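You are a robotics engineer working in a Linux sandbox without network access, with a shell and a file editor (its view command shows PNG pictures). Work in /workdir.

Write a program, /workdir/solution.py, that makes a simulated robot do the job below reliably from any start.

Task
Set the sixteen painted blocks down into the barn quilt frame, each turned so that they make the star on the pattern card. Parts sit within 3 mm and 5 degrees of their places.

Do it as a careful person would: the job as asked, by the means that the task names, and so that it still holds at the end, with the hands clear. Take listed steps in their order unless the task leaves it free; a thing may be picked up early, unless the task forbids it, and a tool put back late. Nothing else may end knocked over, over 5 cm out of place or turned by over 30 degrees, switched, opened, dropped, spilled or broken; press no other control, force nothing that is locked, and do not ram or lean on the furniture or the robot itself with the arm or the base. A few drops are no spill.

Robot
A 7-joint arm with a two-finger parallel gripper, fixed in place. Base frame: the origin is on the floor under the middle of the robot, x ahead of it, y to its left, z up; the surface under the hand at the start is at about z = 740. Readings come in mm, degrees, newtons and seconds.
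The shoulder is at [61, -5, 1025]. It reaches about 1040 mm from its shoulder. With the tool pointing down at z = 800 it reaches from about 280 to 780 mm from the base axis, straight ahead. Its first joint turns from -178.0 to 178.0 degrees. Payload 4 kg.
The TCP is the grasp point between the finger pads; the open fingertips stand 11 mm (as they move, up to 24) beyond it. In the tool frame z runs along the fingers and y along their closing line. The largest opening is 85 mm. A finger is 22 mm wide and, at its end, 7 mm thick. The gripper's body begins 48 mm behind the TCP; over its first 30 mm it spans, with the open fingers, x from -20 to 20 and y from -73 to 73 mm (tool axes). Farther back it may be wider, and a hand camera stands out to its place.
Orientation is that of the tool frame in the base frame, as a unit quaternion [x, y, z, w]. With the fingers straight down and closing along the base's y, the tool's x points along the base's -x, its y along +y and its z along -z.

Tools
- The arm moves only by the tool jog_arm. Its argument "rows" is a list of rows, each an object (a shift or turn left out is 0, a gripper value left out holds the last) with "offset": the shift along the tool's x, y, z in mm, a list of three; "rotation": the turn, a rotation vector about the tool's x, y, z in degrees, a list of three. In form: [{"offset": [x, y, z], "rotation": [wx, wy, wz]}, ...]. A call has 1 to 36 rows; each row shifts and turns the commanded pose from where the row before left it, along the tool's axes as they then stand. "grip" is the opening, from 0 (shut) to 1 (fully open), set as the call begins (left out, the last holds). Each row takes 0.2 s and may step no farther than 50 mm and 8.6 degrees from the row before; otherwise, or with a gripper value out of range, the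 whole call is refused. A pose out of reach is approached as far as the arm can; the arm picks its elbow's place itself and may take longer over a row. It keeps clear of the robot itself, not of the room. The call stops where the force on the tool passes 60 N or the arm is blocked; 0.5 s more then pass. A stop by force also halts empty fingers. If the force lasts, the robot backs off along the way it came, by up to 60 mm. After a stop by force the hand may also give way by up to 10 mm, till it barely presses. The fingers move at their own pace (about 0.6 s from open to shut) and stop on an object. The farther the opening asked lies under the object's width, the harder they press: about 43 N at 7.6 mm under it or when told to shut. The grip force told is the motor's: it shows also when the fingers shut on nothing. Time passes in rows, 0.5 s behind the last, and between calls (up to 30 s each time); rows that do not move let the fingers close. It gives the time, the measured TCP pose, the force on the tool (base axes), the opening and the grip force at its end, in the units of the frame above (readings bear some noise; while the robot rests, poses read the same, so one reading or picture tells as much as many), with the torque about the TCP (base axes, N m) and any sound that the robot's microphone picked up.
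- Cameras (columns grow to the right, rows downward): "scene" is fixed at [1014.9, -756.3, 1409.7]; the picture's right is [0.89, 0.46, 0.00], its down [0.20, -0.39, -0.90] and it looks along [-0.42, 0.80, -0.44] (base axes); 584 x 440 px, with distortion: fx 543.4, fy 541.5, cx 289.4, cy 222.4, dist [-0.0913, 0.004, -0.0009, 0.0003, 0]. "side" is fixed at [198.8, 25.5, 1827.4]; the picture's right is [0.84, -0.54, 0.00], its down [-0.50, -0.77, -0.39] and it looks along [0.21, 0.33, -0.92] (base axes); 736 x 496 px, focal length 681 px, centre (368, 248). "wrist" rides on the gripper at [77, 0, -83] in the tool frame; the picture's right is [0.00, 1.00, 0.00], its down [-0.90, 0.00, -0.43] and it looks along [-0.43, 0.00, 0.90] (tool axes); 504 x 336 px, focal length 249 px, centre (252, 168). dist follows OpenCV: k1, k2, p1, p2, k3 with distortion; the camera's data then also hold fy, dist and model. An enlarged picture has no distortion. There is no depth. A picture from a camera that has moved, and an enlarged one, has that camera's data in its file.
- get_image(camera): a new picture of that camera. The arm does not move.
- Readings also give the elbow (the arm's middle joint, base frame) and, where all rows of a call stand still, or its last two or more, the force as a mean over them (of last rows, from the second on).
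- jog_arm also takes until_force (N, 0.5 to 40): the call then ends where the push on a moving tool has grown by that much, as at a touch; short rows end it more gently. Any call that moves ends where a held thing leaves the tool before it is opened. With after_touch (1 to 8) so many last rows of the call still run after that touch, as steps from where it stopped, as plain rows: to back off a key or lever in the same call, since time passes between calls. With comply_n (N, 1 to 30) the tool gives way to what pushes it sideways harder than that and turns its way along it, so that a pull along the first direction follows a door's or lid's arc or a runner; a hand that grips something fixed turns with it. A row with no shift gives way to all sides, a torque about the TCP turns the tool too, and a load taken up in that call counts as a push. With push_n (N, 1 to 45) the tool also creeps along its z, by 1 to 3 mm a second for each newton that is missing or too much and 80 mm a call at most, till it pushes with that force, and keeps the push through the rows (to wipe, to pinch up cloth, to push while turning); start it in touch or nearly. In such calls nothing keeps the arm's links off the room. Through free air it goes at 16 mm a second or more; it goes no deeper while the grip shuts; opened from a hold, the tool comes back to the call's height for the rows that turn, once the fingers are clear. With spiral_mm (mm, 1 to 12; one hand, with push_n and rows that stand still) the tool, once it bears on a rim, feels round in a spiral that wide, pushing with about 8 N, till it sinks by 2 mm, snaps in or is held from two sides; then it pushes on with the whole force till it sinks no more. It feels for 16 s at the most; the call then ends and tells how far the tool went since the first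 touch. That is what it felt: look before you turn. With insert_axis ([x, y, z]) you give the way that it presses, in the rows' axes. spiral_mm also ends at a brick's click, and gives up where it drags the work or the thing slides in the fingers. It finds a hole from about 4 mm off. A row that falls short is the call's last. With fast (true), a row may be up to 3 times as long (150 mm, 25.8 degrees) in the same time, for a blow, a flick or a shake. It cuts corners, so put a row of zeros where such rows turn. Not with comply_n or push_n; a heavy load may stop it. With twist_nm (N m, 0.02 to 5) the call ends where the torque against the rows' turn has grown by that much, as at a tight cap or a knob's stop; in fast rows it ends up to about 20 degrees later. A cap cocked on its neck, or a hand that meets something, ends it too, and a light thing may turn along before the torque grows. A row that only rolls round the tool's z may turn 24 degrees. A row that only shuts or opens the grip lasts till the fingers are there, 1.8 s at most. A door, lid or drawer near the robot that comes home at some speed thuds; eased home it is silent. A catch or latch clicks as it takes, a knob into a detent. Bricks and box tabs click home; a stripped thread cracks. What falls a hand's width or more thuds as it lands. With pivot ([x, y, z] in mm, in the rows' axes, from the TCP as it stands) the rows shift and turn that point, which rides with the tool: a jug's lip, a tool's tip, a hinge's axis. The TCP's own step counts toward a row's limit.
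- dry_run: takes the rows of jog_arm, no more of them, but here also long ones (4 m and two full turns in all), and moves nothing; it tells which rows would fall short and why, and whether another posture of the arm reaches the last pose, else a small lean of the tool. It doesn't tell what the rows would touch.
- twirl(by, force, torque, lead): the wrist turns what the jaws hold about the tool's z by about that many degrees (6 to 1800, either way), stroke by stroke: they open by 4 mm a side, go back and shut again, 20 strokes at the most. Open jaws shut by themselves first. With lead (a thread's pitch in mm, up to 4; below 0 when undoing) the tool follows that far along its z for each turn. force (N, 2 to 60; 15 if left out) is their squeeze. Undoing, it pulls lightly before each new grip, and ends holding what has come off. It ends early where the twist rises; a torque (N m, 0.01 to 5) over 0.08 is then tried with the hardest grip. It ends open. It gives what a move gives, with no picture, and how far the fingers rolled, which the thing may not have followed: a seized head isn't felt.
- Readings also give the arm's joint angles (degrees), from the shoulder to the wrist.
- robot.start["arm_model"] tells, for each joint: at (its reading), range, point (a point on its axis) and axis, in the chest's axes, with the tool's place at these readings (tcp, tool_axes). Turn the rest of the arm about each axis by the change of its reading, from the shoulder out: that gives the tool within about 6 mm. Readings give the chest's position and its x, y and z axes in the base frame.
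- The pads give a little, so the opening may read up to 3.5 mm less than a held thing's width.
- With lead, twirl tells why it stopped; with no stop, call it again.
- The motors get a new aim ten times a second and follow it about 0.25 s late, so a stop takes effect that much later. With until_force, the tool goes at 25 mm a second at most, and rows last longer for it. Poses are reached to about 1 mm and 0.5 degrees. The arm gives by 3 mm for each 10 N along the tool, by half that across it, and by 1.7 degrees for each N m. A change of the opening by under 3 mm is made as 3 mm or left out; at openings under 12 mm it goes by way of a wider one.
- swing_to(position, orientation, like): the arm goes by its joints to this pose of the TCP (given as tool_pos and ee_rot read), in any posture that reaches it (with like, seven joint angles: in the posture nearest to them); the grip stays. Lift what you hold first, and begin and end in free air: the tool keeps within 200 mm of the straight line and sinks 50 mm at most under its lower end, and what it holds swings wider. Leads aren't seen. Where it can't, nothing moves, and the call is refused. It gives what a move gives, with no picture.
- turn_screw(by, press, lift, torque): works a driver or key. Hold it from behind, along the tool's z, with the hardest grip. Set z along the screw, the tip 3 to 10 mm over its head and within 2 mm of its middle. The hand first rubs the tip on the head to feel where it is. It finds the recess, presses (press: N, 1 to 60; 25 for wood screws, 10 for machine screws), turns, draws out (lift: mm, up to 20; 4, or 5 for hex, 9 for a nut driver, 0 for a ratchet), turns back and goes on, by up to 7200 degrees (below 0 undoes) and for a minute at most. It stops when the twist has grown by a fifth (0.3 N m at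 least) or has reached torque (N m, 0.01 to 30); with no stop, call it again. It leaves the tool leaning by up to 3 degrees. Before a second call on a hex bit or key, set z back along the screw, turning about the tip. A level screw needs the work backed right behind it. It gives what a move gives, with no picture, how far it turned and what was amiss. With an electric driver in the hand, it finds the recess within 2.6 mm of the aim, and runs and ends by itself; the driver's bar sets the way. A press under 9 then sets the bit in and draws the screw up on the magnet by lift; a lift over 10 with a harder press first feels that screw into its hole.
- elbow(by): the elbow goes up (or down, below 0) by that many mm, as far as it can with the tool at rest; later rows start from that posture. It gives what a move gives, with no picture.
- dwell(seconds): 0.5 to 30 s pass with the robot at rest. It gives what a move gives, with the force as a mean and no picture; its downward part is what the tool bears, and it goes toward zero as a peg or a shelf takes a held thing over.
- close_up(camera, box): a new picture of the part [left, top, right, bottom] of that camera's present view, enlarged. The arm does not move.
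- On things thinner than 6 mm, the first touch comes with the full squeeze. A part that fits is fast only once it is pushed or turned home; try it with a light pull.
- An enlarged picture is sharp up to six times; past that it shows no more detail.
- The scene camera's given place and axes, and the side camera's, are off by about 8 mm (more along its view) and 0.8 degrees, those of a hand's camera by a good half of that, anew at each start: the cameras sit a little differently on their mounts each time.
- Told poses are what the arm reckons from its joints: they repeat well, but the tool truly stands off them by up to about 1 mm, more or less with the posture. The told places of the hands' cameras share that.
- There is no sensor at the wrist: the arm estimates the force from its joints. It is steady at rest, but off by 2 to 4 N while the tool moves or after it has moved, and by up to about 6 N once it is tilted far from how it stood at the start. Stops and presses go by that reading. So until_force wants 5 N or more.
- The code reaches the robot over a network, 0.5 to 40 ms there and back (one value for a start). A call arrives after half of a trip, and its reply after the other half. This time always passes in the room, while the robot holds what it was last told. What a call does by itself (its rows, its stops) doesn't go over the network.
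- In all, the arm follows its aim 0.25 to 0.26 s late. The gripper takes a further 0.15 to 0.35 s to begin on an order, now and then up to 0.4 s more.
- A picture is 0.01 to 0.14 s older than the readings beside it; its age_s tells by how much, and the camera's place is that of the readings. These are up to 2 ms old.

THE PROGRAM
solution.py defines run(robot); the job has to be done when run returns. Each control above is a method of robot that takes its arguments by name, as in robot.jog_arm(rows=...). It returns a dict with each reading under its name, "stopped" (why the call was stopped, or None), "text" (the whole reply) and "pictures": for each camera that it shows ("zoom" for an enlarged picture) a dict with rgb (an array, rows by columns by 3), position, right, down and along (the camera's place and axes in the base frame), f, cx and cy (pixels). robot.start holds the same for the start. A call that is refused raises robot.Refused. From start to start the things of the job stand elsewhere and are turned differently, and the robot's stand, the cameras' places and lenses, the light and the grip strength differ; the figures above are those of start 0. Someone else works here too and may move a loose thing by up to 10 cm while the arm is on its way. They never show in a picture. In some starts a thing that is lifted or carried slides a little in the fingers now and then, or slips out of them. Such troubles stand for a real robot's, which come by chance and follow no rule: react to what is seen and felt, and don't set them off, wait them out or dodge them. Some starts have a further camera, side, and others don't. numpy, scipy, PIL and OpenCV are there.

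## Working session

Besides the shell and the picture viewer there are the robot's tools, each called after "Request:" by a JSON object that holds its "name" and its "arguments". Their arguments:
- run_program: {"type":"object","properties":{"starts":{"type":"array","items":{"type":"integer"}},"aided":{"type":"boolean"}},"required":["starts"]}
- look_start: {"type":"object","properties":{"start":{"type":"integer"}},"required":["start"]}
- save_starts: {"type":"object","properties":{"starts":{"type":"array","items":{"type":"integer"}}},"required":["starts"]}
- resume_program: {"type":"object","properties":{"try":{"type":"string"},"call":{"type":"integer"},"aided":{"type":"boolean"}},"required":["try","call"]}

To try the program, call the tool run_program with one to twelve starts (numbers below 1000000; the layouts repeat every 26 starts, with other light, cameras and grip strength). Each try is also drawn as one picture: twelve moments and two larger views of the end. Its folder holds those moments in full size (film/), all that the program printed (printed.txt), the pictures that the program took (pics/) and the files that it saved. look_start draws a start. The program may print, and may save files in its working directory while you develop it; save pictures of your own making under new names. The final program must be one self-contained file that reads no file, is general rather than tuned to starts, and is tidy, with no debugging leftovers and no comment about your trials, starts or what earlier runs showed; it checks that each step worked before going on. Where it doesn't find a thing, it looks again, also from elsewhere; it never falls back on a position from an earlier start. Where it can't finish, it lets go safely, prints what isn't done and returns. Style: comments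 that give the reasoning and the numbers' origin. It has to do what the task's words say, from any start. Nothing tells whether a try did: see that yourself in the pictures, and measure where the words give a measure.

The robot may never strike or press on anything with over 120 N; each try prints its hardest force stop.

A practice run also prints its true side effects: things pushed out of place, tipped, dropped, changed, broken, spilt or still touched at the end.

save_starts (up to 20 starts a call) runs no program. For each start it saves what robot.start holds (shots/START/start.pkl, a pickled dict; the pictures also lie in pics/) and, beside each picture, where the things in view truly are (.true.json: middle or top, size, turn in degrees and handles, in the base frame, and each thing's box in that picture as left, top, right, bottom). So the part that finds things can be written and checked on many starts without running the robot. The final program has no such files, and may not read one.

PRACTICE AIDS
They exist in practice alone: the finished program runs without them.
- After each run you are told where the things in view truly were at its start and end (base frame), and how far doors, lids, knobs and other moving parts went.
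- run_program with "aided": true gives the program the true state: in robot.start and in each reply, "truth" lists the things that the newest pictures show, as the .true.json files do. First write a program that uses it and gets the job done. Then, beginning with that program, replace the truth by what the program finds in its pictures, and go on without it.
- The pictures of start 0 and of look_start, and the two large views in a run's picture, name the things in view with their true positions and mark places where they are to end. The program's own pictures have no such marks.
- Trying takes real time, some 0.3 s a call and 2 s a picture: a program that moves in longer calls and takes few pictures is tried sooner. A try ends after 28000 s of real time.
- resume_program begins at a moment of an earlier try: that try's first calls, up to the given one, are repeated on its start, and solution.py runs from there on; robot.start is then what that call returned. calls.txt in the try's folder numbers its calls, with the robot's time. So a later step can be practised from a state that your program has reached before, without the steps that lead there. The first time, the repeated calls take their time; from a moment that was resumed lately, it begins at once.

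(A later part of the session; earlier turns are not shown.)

View /workdir/tmp/m_scene_0.png

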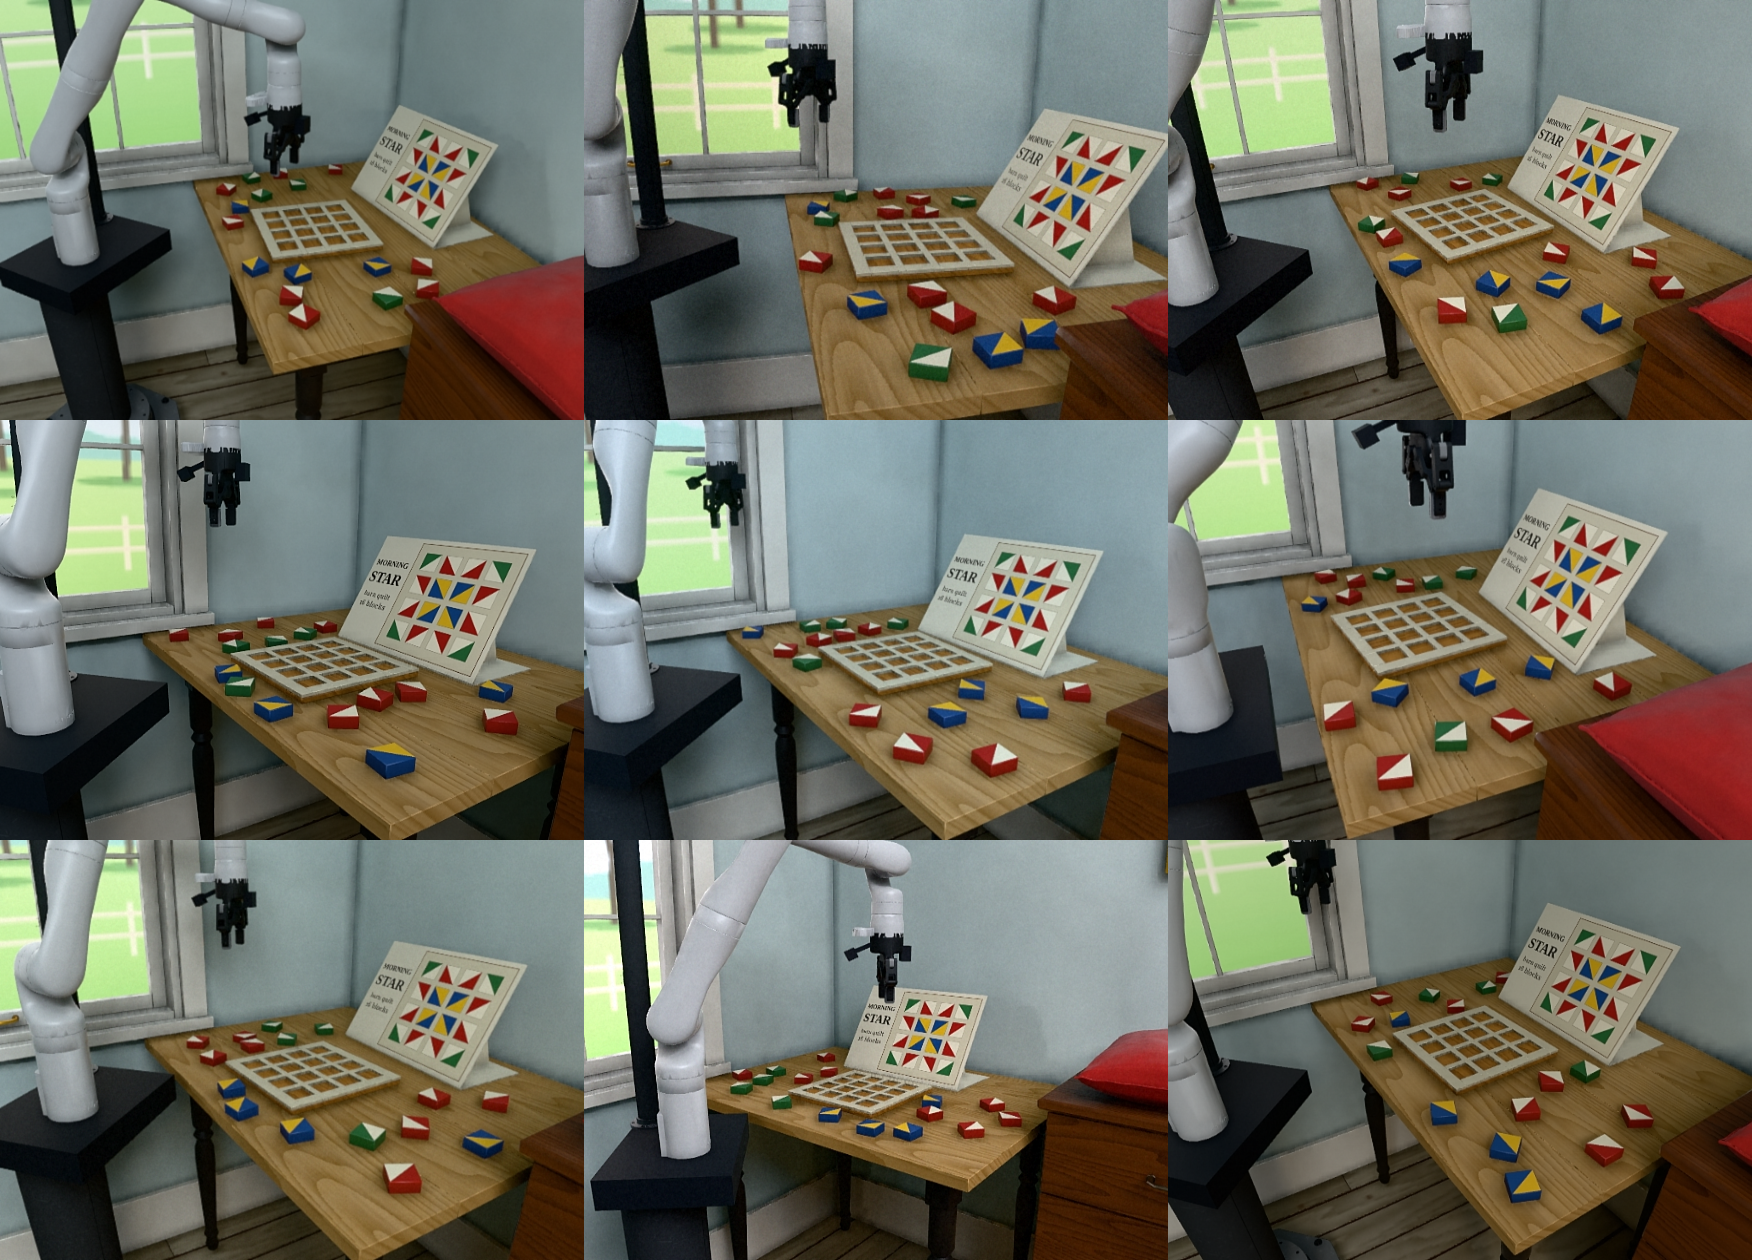

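View /workdir/tmp/m_side_0.png

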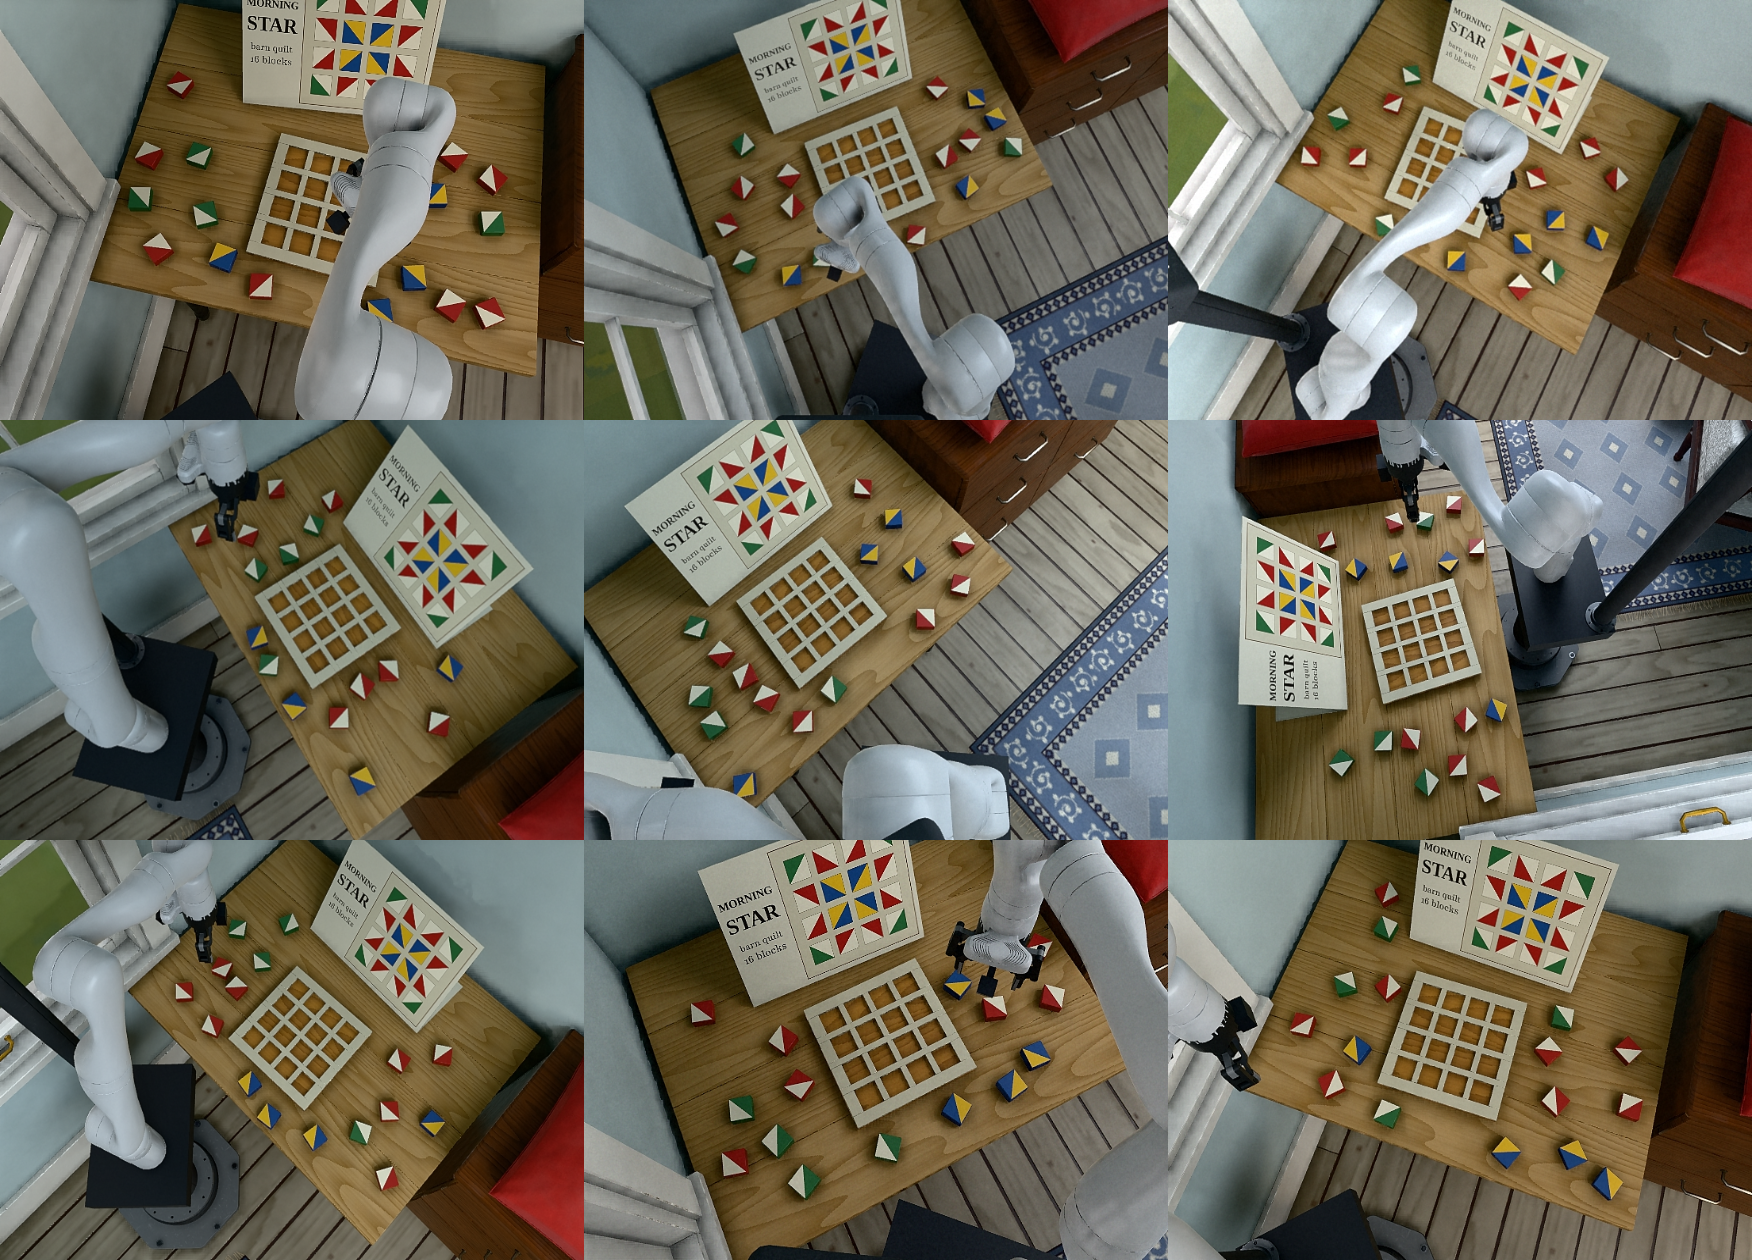

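View /workdir/tmp/m_side_9.png

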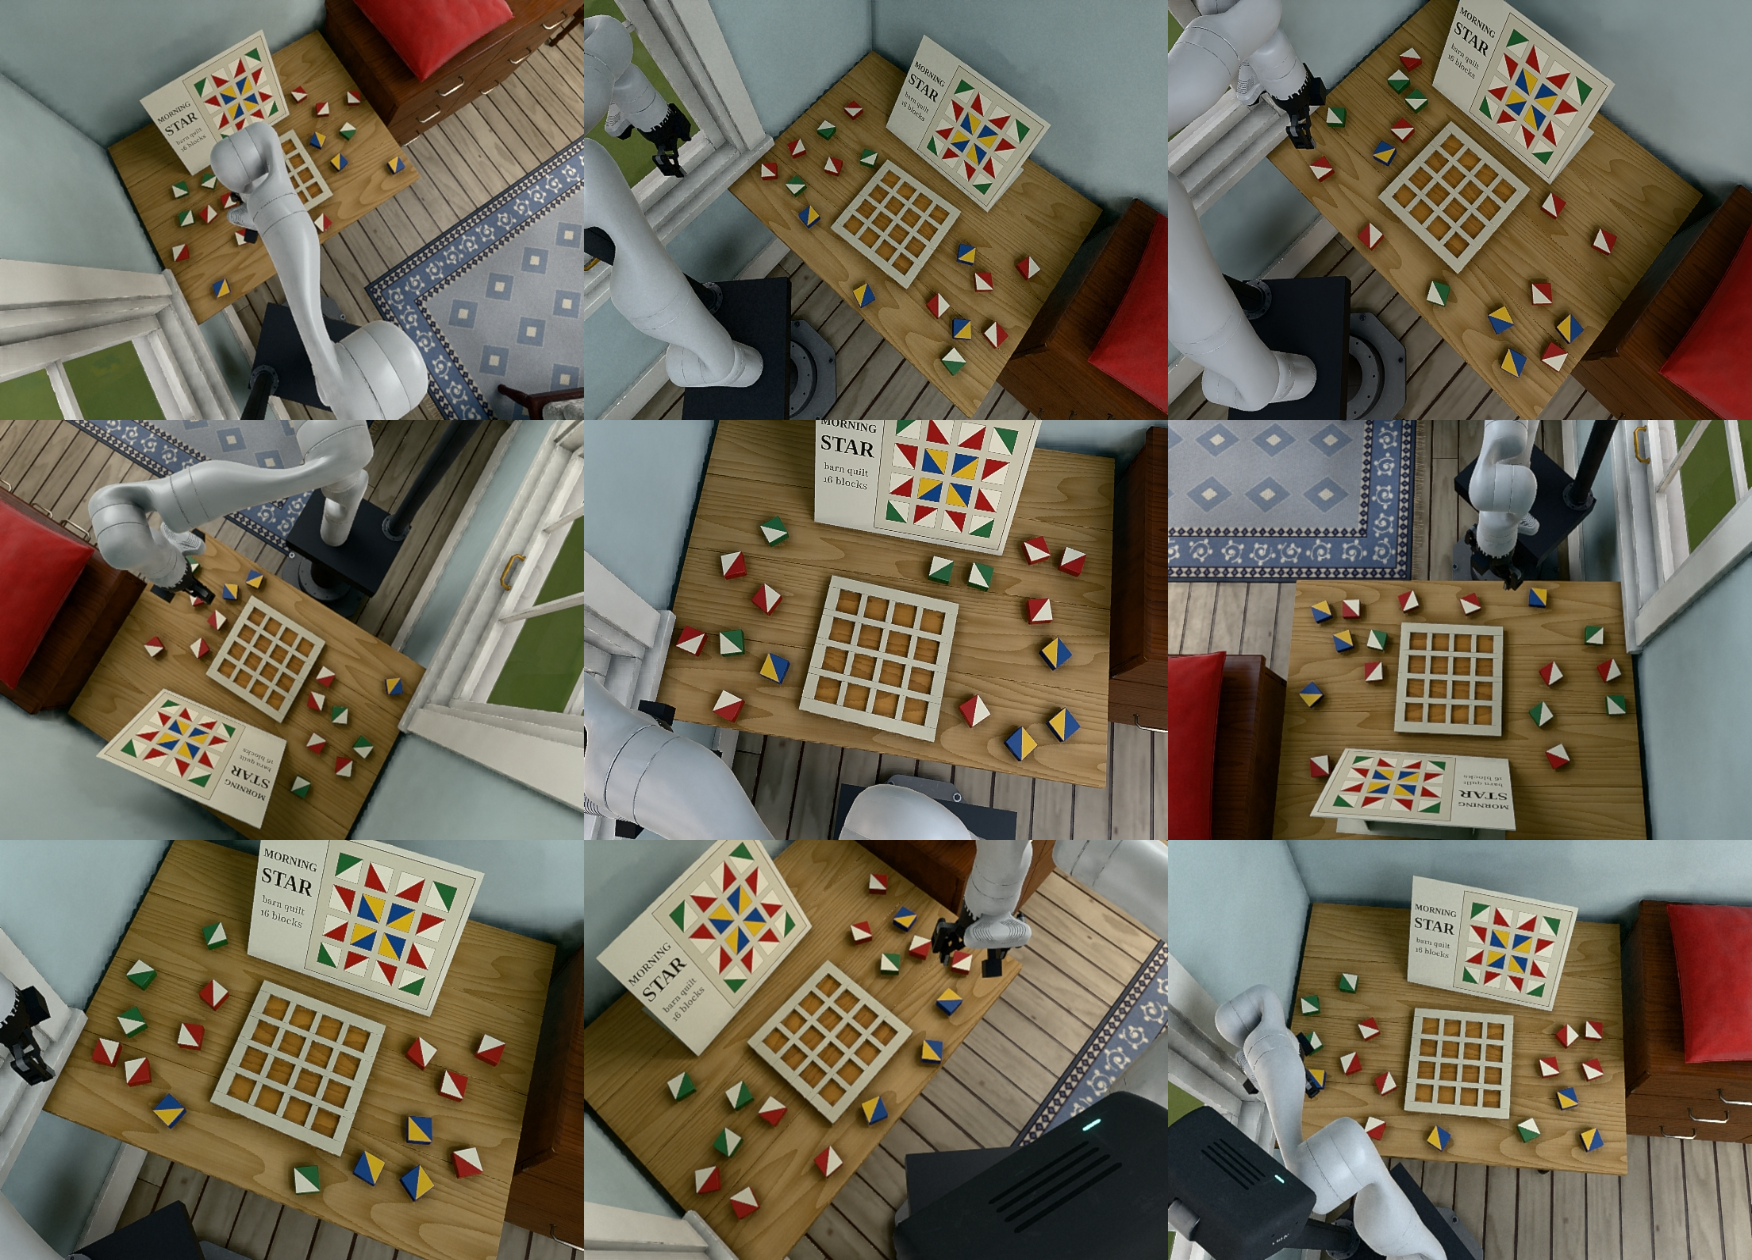

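View /workdir/tmp/m_side_18.png

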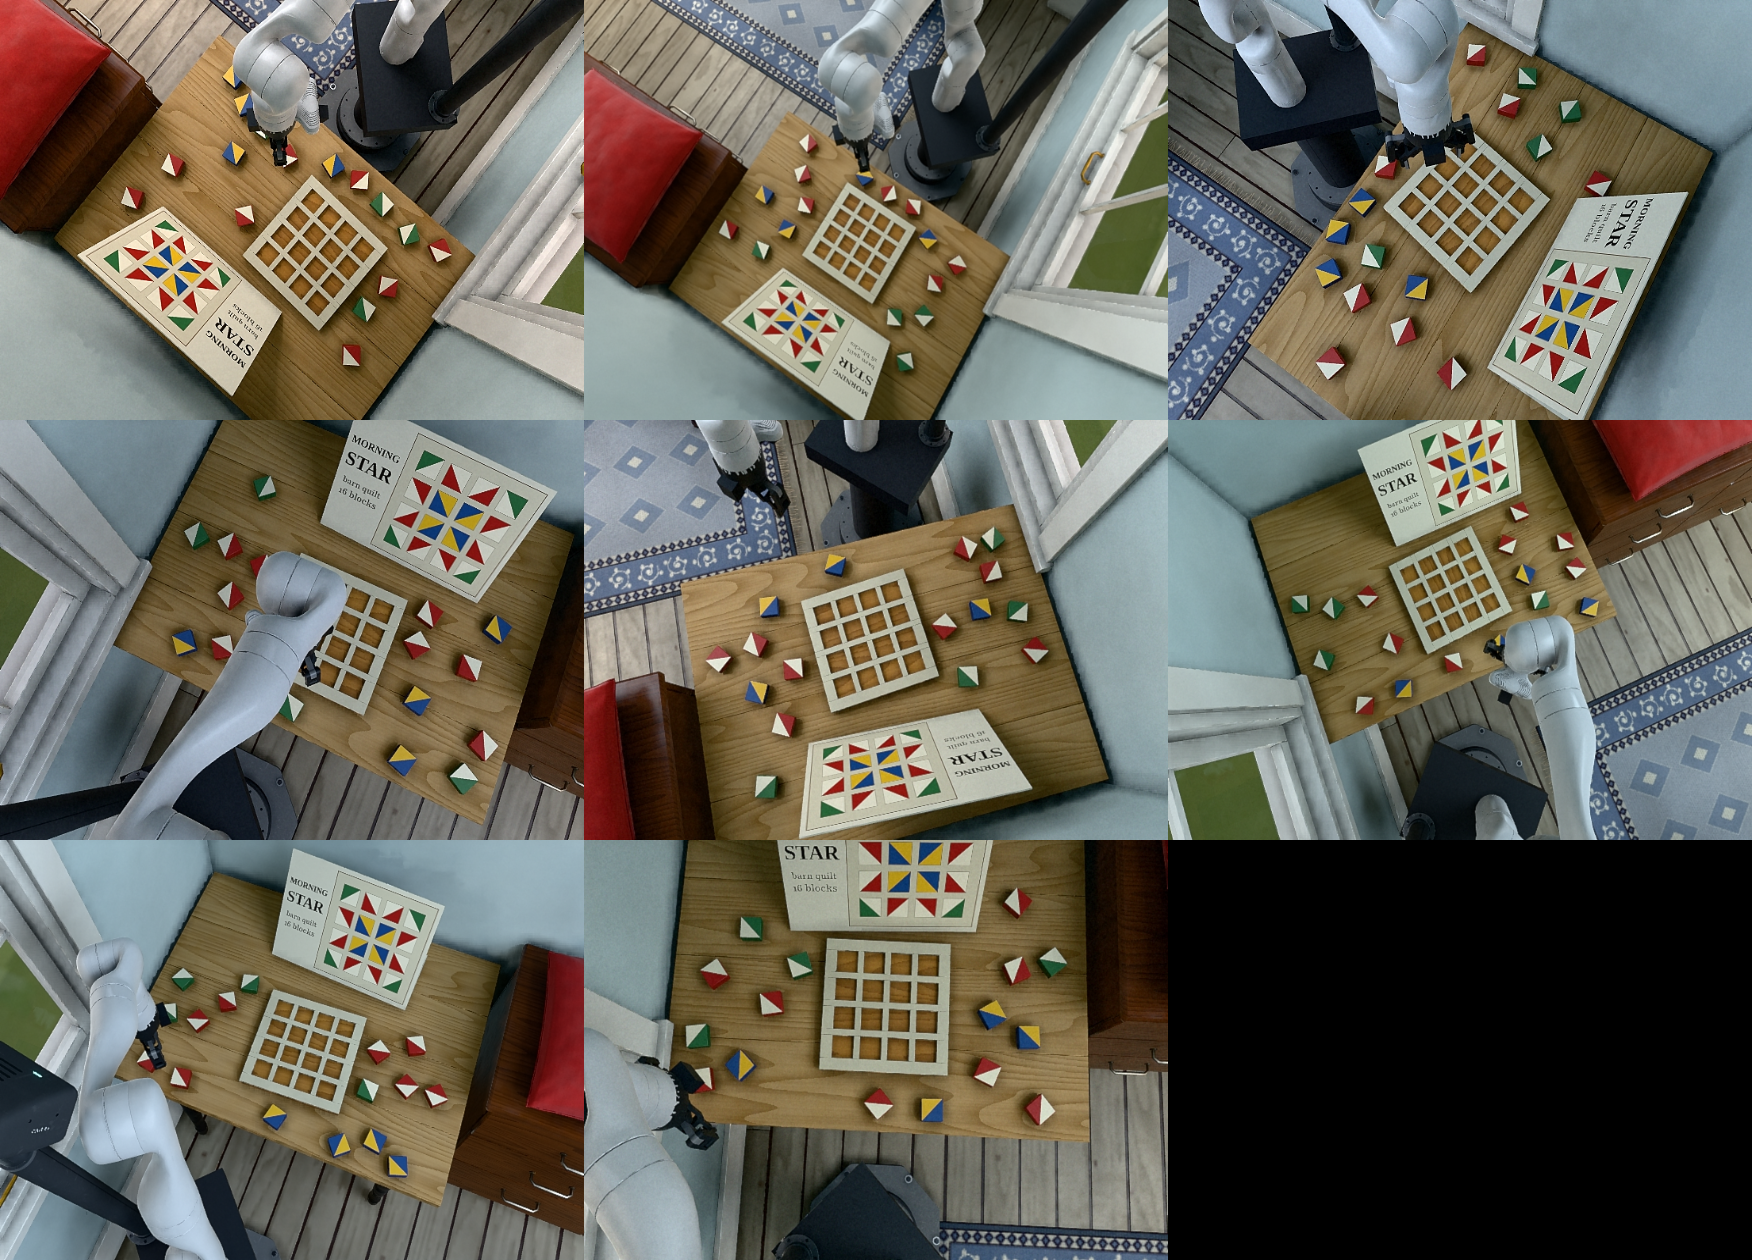

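View /workdir/tmp/m_wrist_0.png

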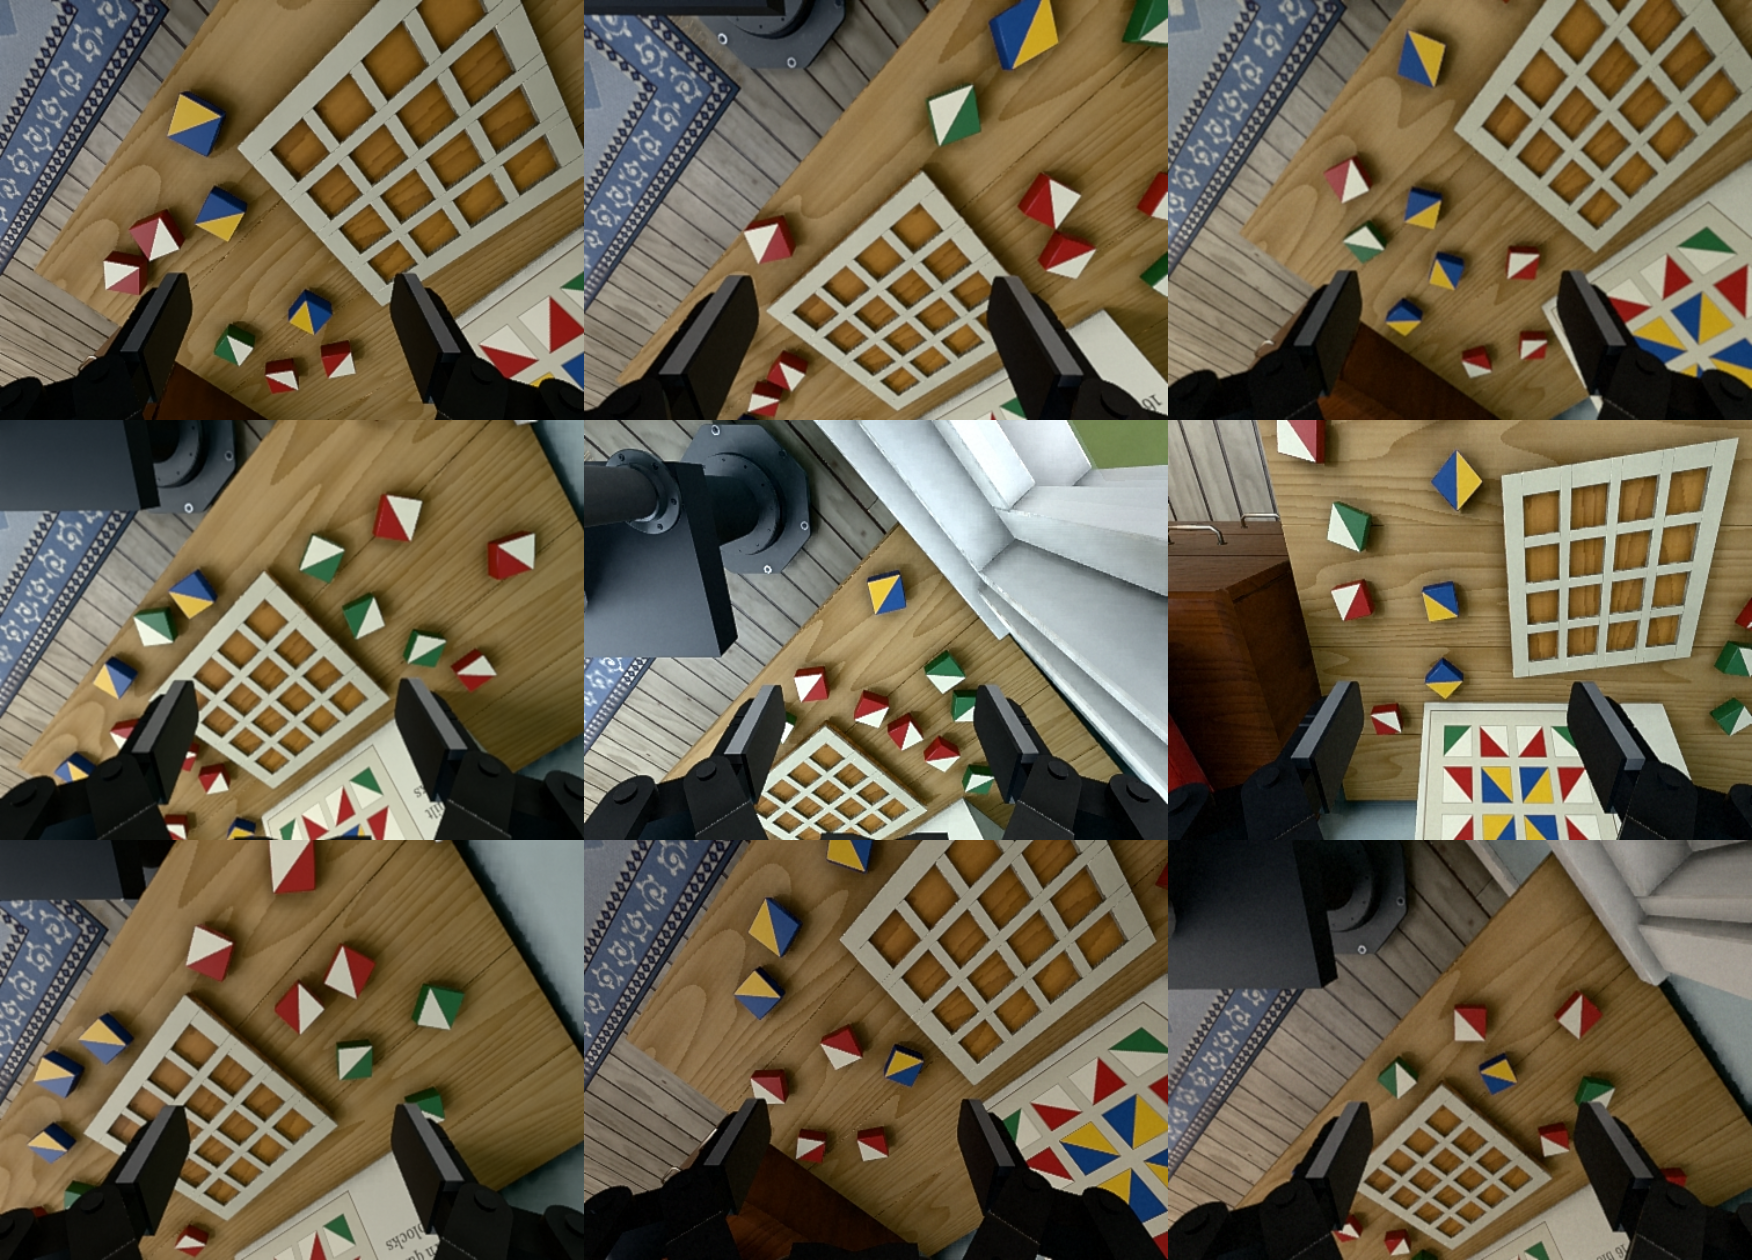

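Request:
{"name": "save_starts", "arguments": {"starts": [26,27,39,52,65,1000,1001,1002,5003,5004,77777,123456,500000,900001]}}

```text
shots/26: start.pkl, pics/000_scene.true.json, pics/000_wrist.true.json, pics/000_side.true.json
shots/27: start.pkl, pics/000_scene.true.json, pics/000_wrist.true.json, pics/000_side.true.json
shots/39: start.pkl, pics/000_scene.true.json, pics/000_wrist.true.json, pics/000_side.true.json
shots/52: start.pkl, pics/000_scene.true.json, pics/000_wrist.true.json, pics/000_side.true.json
shots/65: start.pkl, pics/000_scene.true.json, pics/000_wrist.true.json, pics/000_side.true.json
shots/1000: start.pkl, pics/000_scene.true.json, pics/000_wrist.true.json, pics/000_side.true.json
shots/1001: start.pkl, pics/000_scene.true.json, pics/000_wrist.true.json, pics/000_side.true.json
shots/1002: start.pkl, pics/000_scene.true.json, pics/000_wrist.true.json, pics/000_side.true.json
shots/5003: start.pkl, pics/000_scene.true.json, pics/000_wrist.true.json, pics/000_side.true.json
shots/5004: start.pkl, pics/000_scene.true.json, pics/000_wrist.true.json, pics/000_side.true.json
shots/77777: start.pkl, pics/000_scene.true.json, pics/000_wrist.true.json, pics/000_side.true.json
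shots/123456: start.pkl, pics/000_scene.true.json, pics/000_wrist.true.json, pics/000_side.true.json
shots/500000: start.pkl, pics/000_scene.true.json, pics/000_wrist.true.json, pics/000_side.true.json
shots/900001: start.pkl, pics/000_scene.true.json, pics/000_wrist.true.json, pics/000_side.true.json
```

```bash
cd /workdir && python3 - <<'E'
import pickle, json, numpy as np, os
for i in sorted(int(x) for x in os.listdir('shots')):
    s=pickle.load(open(f'shots/{i}/start.pkl','rb'))
    P=s['pictures']
    allt={}
    for c in P:
        for t in json.load(open(f'shots/{i}/pics/000_{c}.true.json'))['things']:
            allt[(t['name'],tuple(t['centre']))]=t
    fr=[t for t in allt.values() if 'frame' in t['name']][0]
    bl=[t for t in allt.values() if 'block' in t['name']]
    r=sorted([round(np.hypot(b['centre'][0]-60,b['centre'][1])) for b in bl])
    a=np.radians(fr['yaw']);R=np.array([[np.cos(a),-np.sin(a)],[np.sin(a),np.cos(a)]])
    rc=max(np.linalg.norm(np.array(fr['centre'][:2])+R@[u,v]-[60,0]) for u in(-90,90) for v in(-90,90))
    print(i,i%26,list(P),'wd',P['wrist'].get('dist'),'sd',P.get('side',{}).get('dist'),fr['centre'],fr['yaw'],round(rc),r[0],r[-4:],s['arm_model']['point'][0],np.round(s['joint angles']).astype(int).tolist())
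E
```

```text
0 0 ['scene', 'wrist', 'side'] wd None sd None [502.0, 377.0, 750.0] -48.0 679 393 [716, 810, 816, 874] [60.0, 0.0, -128.4] [12, 31, -28, 80, 15, 72, 138]
1 1 ['scene', 'wrist', 'side'] wd None sd None [502.0, 363.0, 750.0] -47.0 673 383 [724, 757, 778, 812] [60.0, 0.0, -128.4] [51, 14, -6, 101, 1, 65, 123]
2 2 ['scene', 'wrist', 'side'] wd None sd None [446.0, 447.0, 750.0] -38.0 690 398 [733, 824, 866, 871] [60.0, 0.0, -128.4] [21, 27, -18, 73, 8, 81, 142]
3 3 ['scene', 'wrist', 'side'] wd None sd None [428.0, 371.0, 750.0] -45.0 619 339 [700, 717, 758, 767] [60.0, 0.0, -128.4] [70, 18, 0, 85, 0, 78, 110]
4 4 ['scene', 'wrist', 'side'] wd None sd None [471.0, 368.0, 750.0] -47.0 649 386 [647, 698, 742, 805] [60.0, 0.0, -128.4] [95, 22, -1, 80, 0, 79, 84]
5 5 ['scene', 'wrist', 'side'] wd None sd None [467.0, 151.0, 750.0] 8.0 546 224 [664, 667, 677, 773] [60.0, 0.0, -128.4] [-135, -41, -77, 91, -40, 98, -124]
6 6 ['scene', 'wrist', 'side'] wd None sd None [457.0, 281.0, 750.0] -43.0 597 304 [690, 710, 734, 807] [60.0, 0.0, -128.4] [65, 20, 0, 86, 0, 74, 114]
7 7 ['scene', 'wrist', 'side'] wd None sd None [453.0, 333.0, 750.0] -45.0 618 337 [632, 712, 726, 804] [60.0, 0.0, -128.4] [-1, 26, -37, 79, 16, 80, 144]
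8 8 ['scene', 'wrist', 'side'] wd None sd None [496.0, 391.0, 750.0] -43.0 688 393 [726, 810, 832, 929] [60.0, 0.0, -128.4] [78, 17, -3, 84, 1, 80, 99]
9 9 ['scene', 'wrist', 'side'] wd None sd None [554.0, 270.0, 750.0] -46.0 677 390 [719, 812, 866, 874] [60.0, 0.0, -128.4] [23, 15, -19, 84, 5, 82, 138]
10 10 ['scene', 'wrist', 'side'] wd None sd None [485.0, 348.0, 750.0] -42.0 656 349 [668, 704, 803, 804] [60.0, 0.0, -128.4] [91, 18, -13, 87, 4, 75, 75]
11 11 ['scene', 'wrist', 'side'] wd None sd None [438.0, 401.0, 750.0] -45.0 650 346 [724, 759, 790, 833] [60.0, 0.0, -128.4] [76, 22, -3, 81, 1, 77, 101]
12 12 ['scene', 'wrist', 'side'] wd None sd None [515.0, 10.0, 750.0] -90.0 554 307 [656, 686, 707, 770] [60.0, 0.0, -128.4] [4, 23, 44, 77, -16, 86, -141]
13 13 ['scene', 'wrist', 'side'] wd None sd None [410.0, 174.0, 750.0] 86.0 515 257 [641, 653, 712, 729] [60.0, 0.0, -128.4] [73, 18, -5, 81, 2, 81, 102]
14 14 ['scene', 'wrist', 'side'] wd None sd None [571.0, 272.0, 750.0] -47.0 692 347 [673, 750, 802, 917] [60.0, 0.0, -128.4] [15, 15, -26, 82, 7, 84, 139]
15 15 ['scene', 'wrist', 'side'] wd None sd None [481.0, 345.0, 750.0] -47.0 645 401 [701, 703, 783, 811] [60.0, 0.0, -128.4] [85, 21, -3, 85, 1, 74, 92]
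16 16 ['scene', 'wrist', 'side'] wd None sd None [428.0, 371.0, 750.0] -45.0 619 341 [689, 697, 765, 811] [60.0, 0.0, -128.4] [-40, 26, -84, 89, 26, 88, 136]
17 17 ['scene', 'wrist', 'side'] wd None sd None [445.0, 302.0, 750.0] -45.0 595 288 [675, 717, 733, 738] [60.0, 0.0, -128.4] [85, 21, 1, 86, 0, 73, 96]
18 18 ['scene', 'wrist', 'side'] wd None sd None [340.0, 511.0, 750.0] 132.0 700 364 [686, 693, 802, 827] [60.0, 0.0, -128.4] [22, 21, -20, 88, 7, 72, 136]
19 19 ['scene', 'wrist', 'side'] wd None sd None [463.0, 406.0, 750.0] -45.0 668 390 [716, 740, 857, 870] [60.0, 0.0, -128.4] [7, 16, -33, 85, 9, 81, 140]
20 20 ['scene', 'wrist', 'side'] wd None sd None [448.0, 378.0, 750.0] -56.0 650 333 [652, 718, 772, 806] [60.0, 0.0, -128.4] [36, 26, -5, 74, 2, 80, 139]
21 21 ['scene', 'wrist', 'side'] wd None sd None [463.0, 336.0, 750.0] -45.0 628 334 [687, 698, 795, 810] [60.0, 0.0, -128.4] [40, 18, -5, 96, 2, 67, 135]
22 22 ['scene', 'wrist', 'side'] wd None sd None [521.0, 306.0, 750.0] -41.0 667 374 [697, 724, 728, 775] [60.0, 0.0, -128.4] [-40, 24, -64, 90, 22, 79, 154]
23 23 ['scene', 'wrist', 'side'] wd None sd None [568.0, 337.0, 750.0] -132.0 722 406 [730, 773, 790, 833] [60.0, 0.0, -128.4] [-21, 20, -49, 102, 16, 65, 146]
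24 24 ['scene', 'wrist', 'side'] wd None sd None [477.0, 407.0, 750.0] -42.0 683 386 [699, 739, 758, 762] [60.0, 0.0, -128.4] [80, 20, -2, 87, 1, 73, 98]
25 25 ['scene', 'wrist', 'side'] wd None sd None [415.0, 414.0, 750.0] -45.0 647 341 [679, 731, 781, 822] [60.0, 0.0, -128.4] [93, 20, 2, 79, 0, 80, 88]
26 0 ['scene', 'wrist', 'side'] wd None sd None [502.0, 377.0, 750.0] -48.0 679 393 [716, 810, 816, 874] [60.0, 0.0, -128.4] [58, 17, -2, 88, 0, 74, 120]
27 1 ['scene', 'wrist', 'side'] wd None sd None [502.0, 363.0, 750.0] -47.0 673 383 [724, 757, 778, 812] [60.0, 0.0, -128.4] [-5, 30, -44, 67, 20, 90, 146]
39 13 ['scene', 'wrist', 'side'] wd None sd None [410.0, 174.0, 750.0] 86.0 515 257 [641, 653, 712, 729] [60.0, 0.0, -128.4] [49, 15, -6, 91, 2, 75, 125]
52 0 ['scene', 'wrist', 'side'] wd None sd None [502.0, 377.0, 750.0] -48.0 679 393 [716, 810, 816, 874] [60.0, 0.0, -128.4] [-8, 30, -43, 68, 20, 90, 149]
65 13 ['scene', 'wrist', 'side'] wd None sd None [410.0, 174.0, 750.0] 86.0 515 257 [641, 653, 712, 729] [60.0, 0.0, -128.4] [54, 16, -1, 88, 0, 76, 124]
1000 12 ['scene', 'wrist', 'side'] wd None sd None [515.0, 10.0, 750.0] -90.0 554 307 [656, 686, 707, 770] [60.0, 0.0, -128.4] [58, 16, -1, 83, 0, 82, 121]
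1001 13 ['scene', 'wrist', 'side'] wd None sd None [410.0, 174.0, 750.0] 86.0 515 257 [641, 653, 712, 729] [60.0, 0.0, -128.4] [-28, 25, -64, 89, 22, 80, 142]
1002 14 ['scene', 'wrist', 'side'] wd None sd None [571.0, 272.0, 750.0] -47.0 692 347 [673, 750, 802, 917] [60.0, 0.0, -128.4] [61, 17, 0, 86, 0, 76, 119]
5003 11 ['scene', 'wrist', 'side'] wd None sd None [438.0, 401.0, 750.0] -45.0 650 346 [724, 759, 790, 833] [60.0, 0.0, -128.4] [23, 24, -20, 84, 8, 74, 137]
5004 12 ['scene', 'wrist', 'side'] wd None sd None [515.0, 10.0, 750.0] -90.0 554 307 [656, 686, 707, 770] [60.0, 0.0, -128.4] [62, 12, 0, 95, 0, 73, 117]
77777 11 ['scene', 'wrist', 'side'] wd None sd None [438.0, 401.0, 750.0] -45.0 650 346 [724, 759, 790, 833] [60.0, 0.0, -128.4] [31, 16, -12, 90, 3, 75, 136]
123456 8 ['scene', 'wrist', 'side'] wd None sd None [496.0, 390.0, 750.0] -43.0 688 392 [726, 810, 832, 929] [60.0, 0.0, -128.4] [71, 20, 0, 89, 0, 70, 110]
500000 20 ['scene', 'wrist', 'side'] wd None sd None [448.0, 378.0, 750.0] -56.0 650 333 [652, 718, 772, 806] [60.0, 0.0, -128.4] [70, 17, 0, 79, 0, 84, 110]
900001 11 ['scene', 'wrist', 'side'] wd None sd None [438.0, 401.0, 750.0] -45.0 650 346 [724, 759, 790, 834] [60.0, 0.0, -128.4] [94, 23, -1, 88, 0, 69, 84]
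```

```bash
cd /workdir && cat > tmp/rect.py <<'E'
import pickle, json, numpy as np, cv2
def proj(p,X):
    d=X-p['position']; x=d@p['right']; y=d@p['down']; z=d@p['along']
    x=x/z;y=y/z
    if 'dist' in p:
        k1,k2,p1,p2,k3=p['dist']; r2=x*x+y*y; k=1+k1*r2+k2*r2**2+k3*r2**3
        x,y=x*k+2*p1*x*y+p2*(r2+2*x*x),y*k+p1*(r2+2*y*y)+2*p2*x*y
    return np.stack([p['cx']+p['f']*x,p['cy']+p.get('fy',p['f'])*y],-1)
def truth(i):
    s=pickle.load(open(f'shots/{i}/start.pkl','rb'));allt={}
    for c in s['pictures']:
        for t in json.load(open(f'shots/{i}/pics/000_{c}.true.json'))['things']:
            allt[(t['name'],tuple(t['centre']))]=t
    return s,[t for t in allt.values() if 'frame' in t['name']][0],[t for t in allt.values() if 'block' in t['name']]
if __name__=='__main__':
  T=[]
  for i in [0,5,12,13,8,14,2,9,19]:
    s,fr,bl=truth(i)
    c=np.array(fr['centre'][:2]); az=np.degrees(np.arctan2(c[1],c[0]))
    a=fr['yaw']+90*np.round((az-fr['yaw'])/90); a=np.radians(a)
    fw=np.array([np.cos(a),np.sin(a)]); rt=np.array([fw[1],-fw[0]])
    u,v=np.meshgrid(np.arange(-700,700,2.4),np.arange(500,-700,-2.4))
    X=np.concatenate([c+u[...,None]*rt+v[...,None]*fw,np.full(u.shape+(1,),740.)],-1)
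    p=s['pictures']['side']; m=proj(p,X).astype(np.float32)
    im=cv2.remap(p['rgb'],m[...,0],m[...,1],cv2.INTER_LINEAR)
    def px(q): q=np.array(q)-c; return (int((q@rt+700)/2.4),int((500-q@fw)/2.4))
    cv2.circle(im,px([60,0]),5,(255,0,255),-1);cv2.circle(im,px([60,0]),int(730/2.4),(255,0,255),1)
    for b in bl: cv2.circle(im,px(b['centre'][:2]),2,(0,255,255),-1)
    cv2.putText(im,str(i),(5,20),0,.7,(255,255,0),2)
    T.append(im)
  cv2.imwrite('tmp/rect.png',np.vstack([np.hstack(T[j:j+3]) for j in (0,3,6)])[...,::-1])
E
python3 tmp/rect.py
```

```text
(no output)
```

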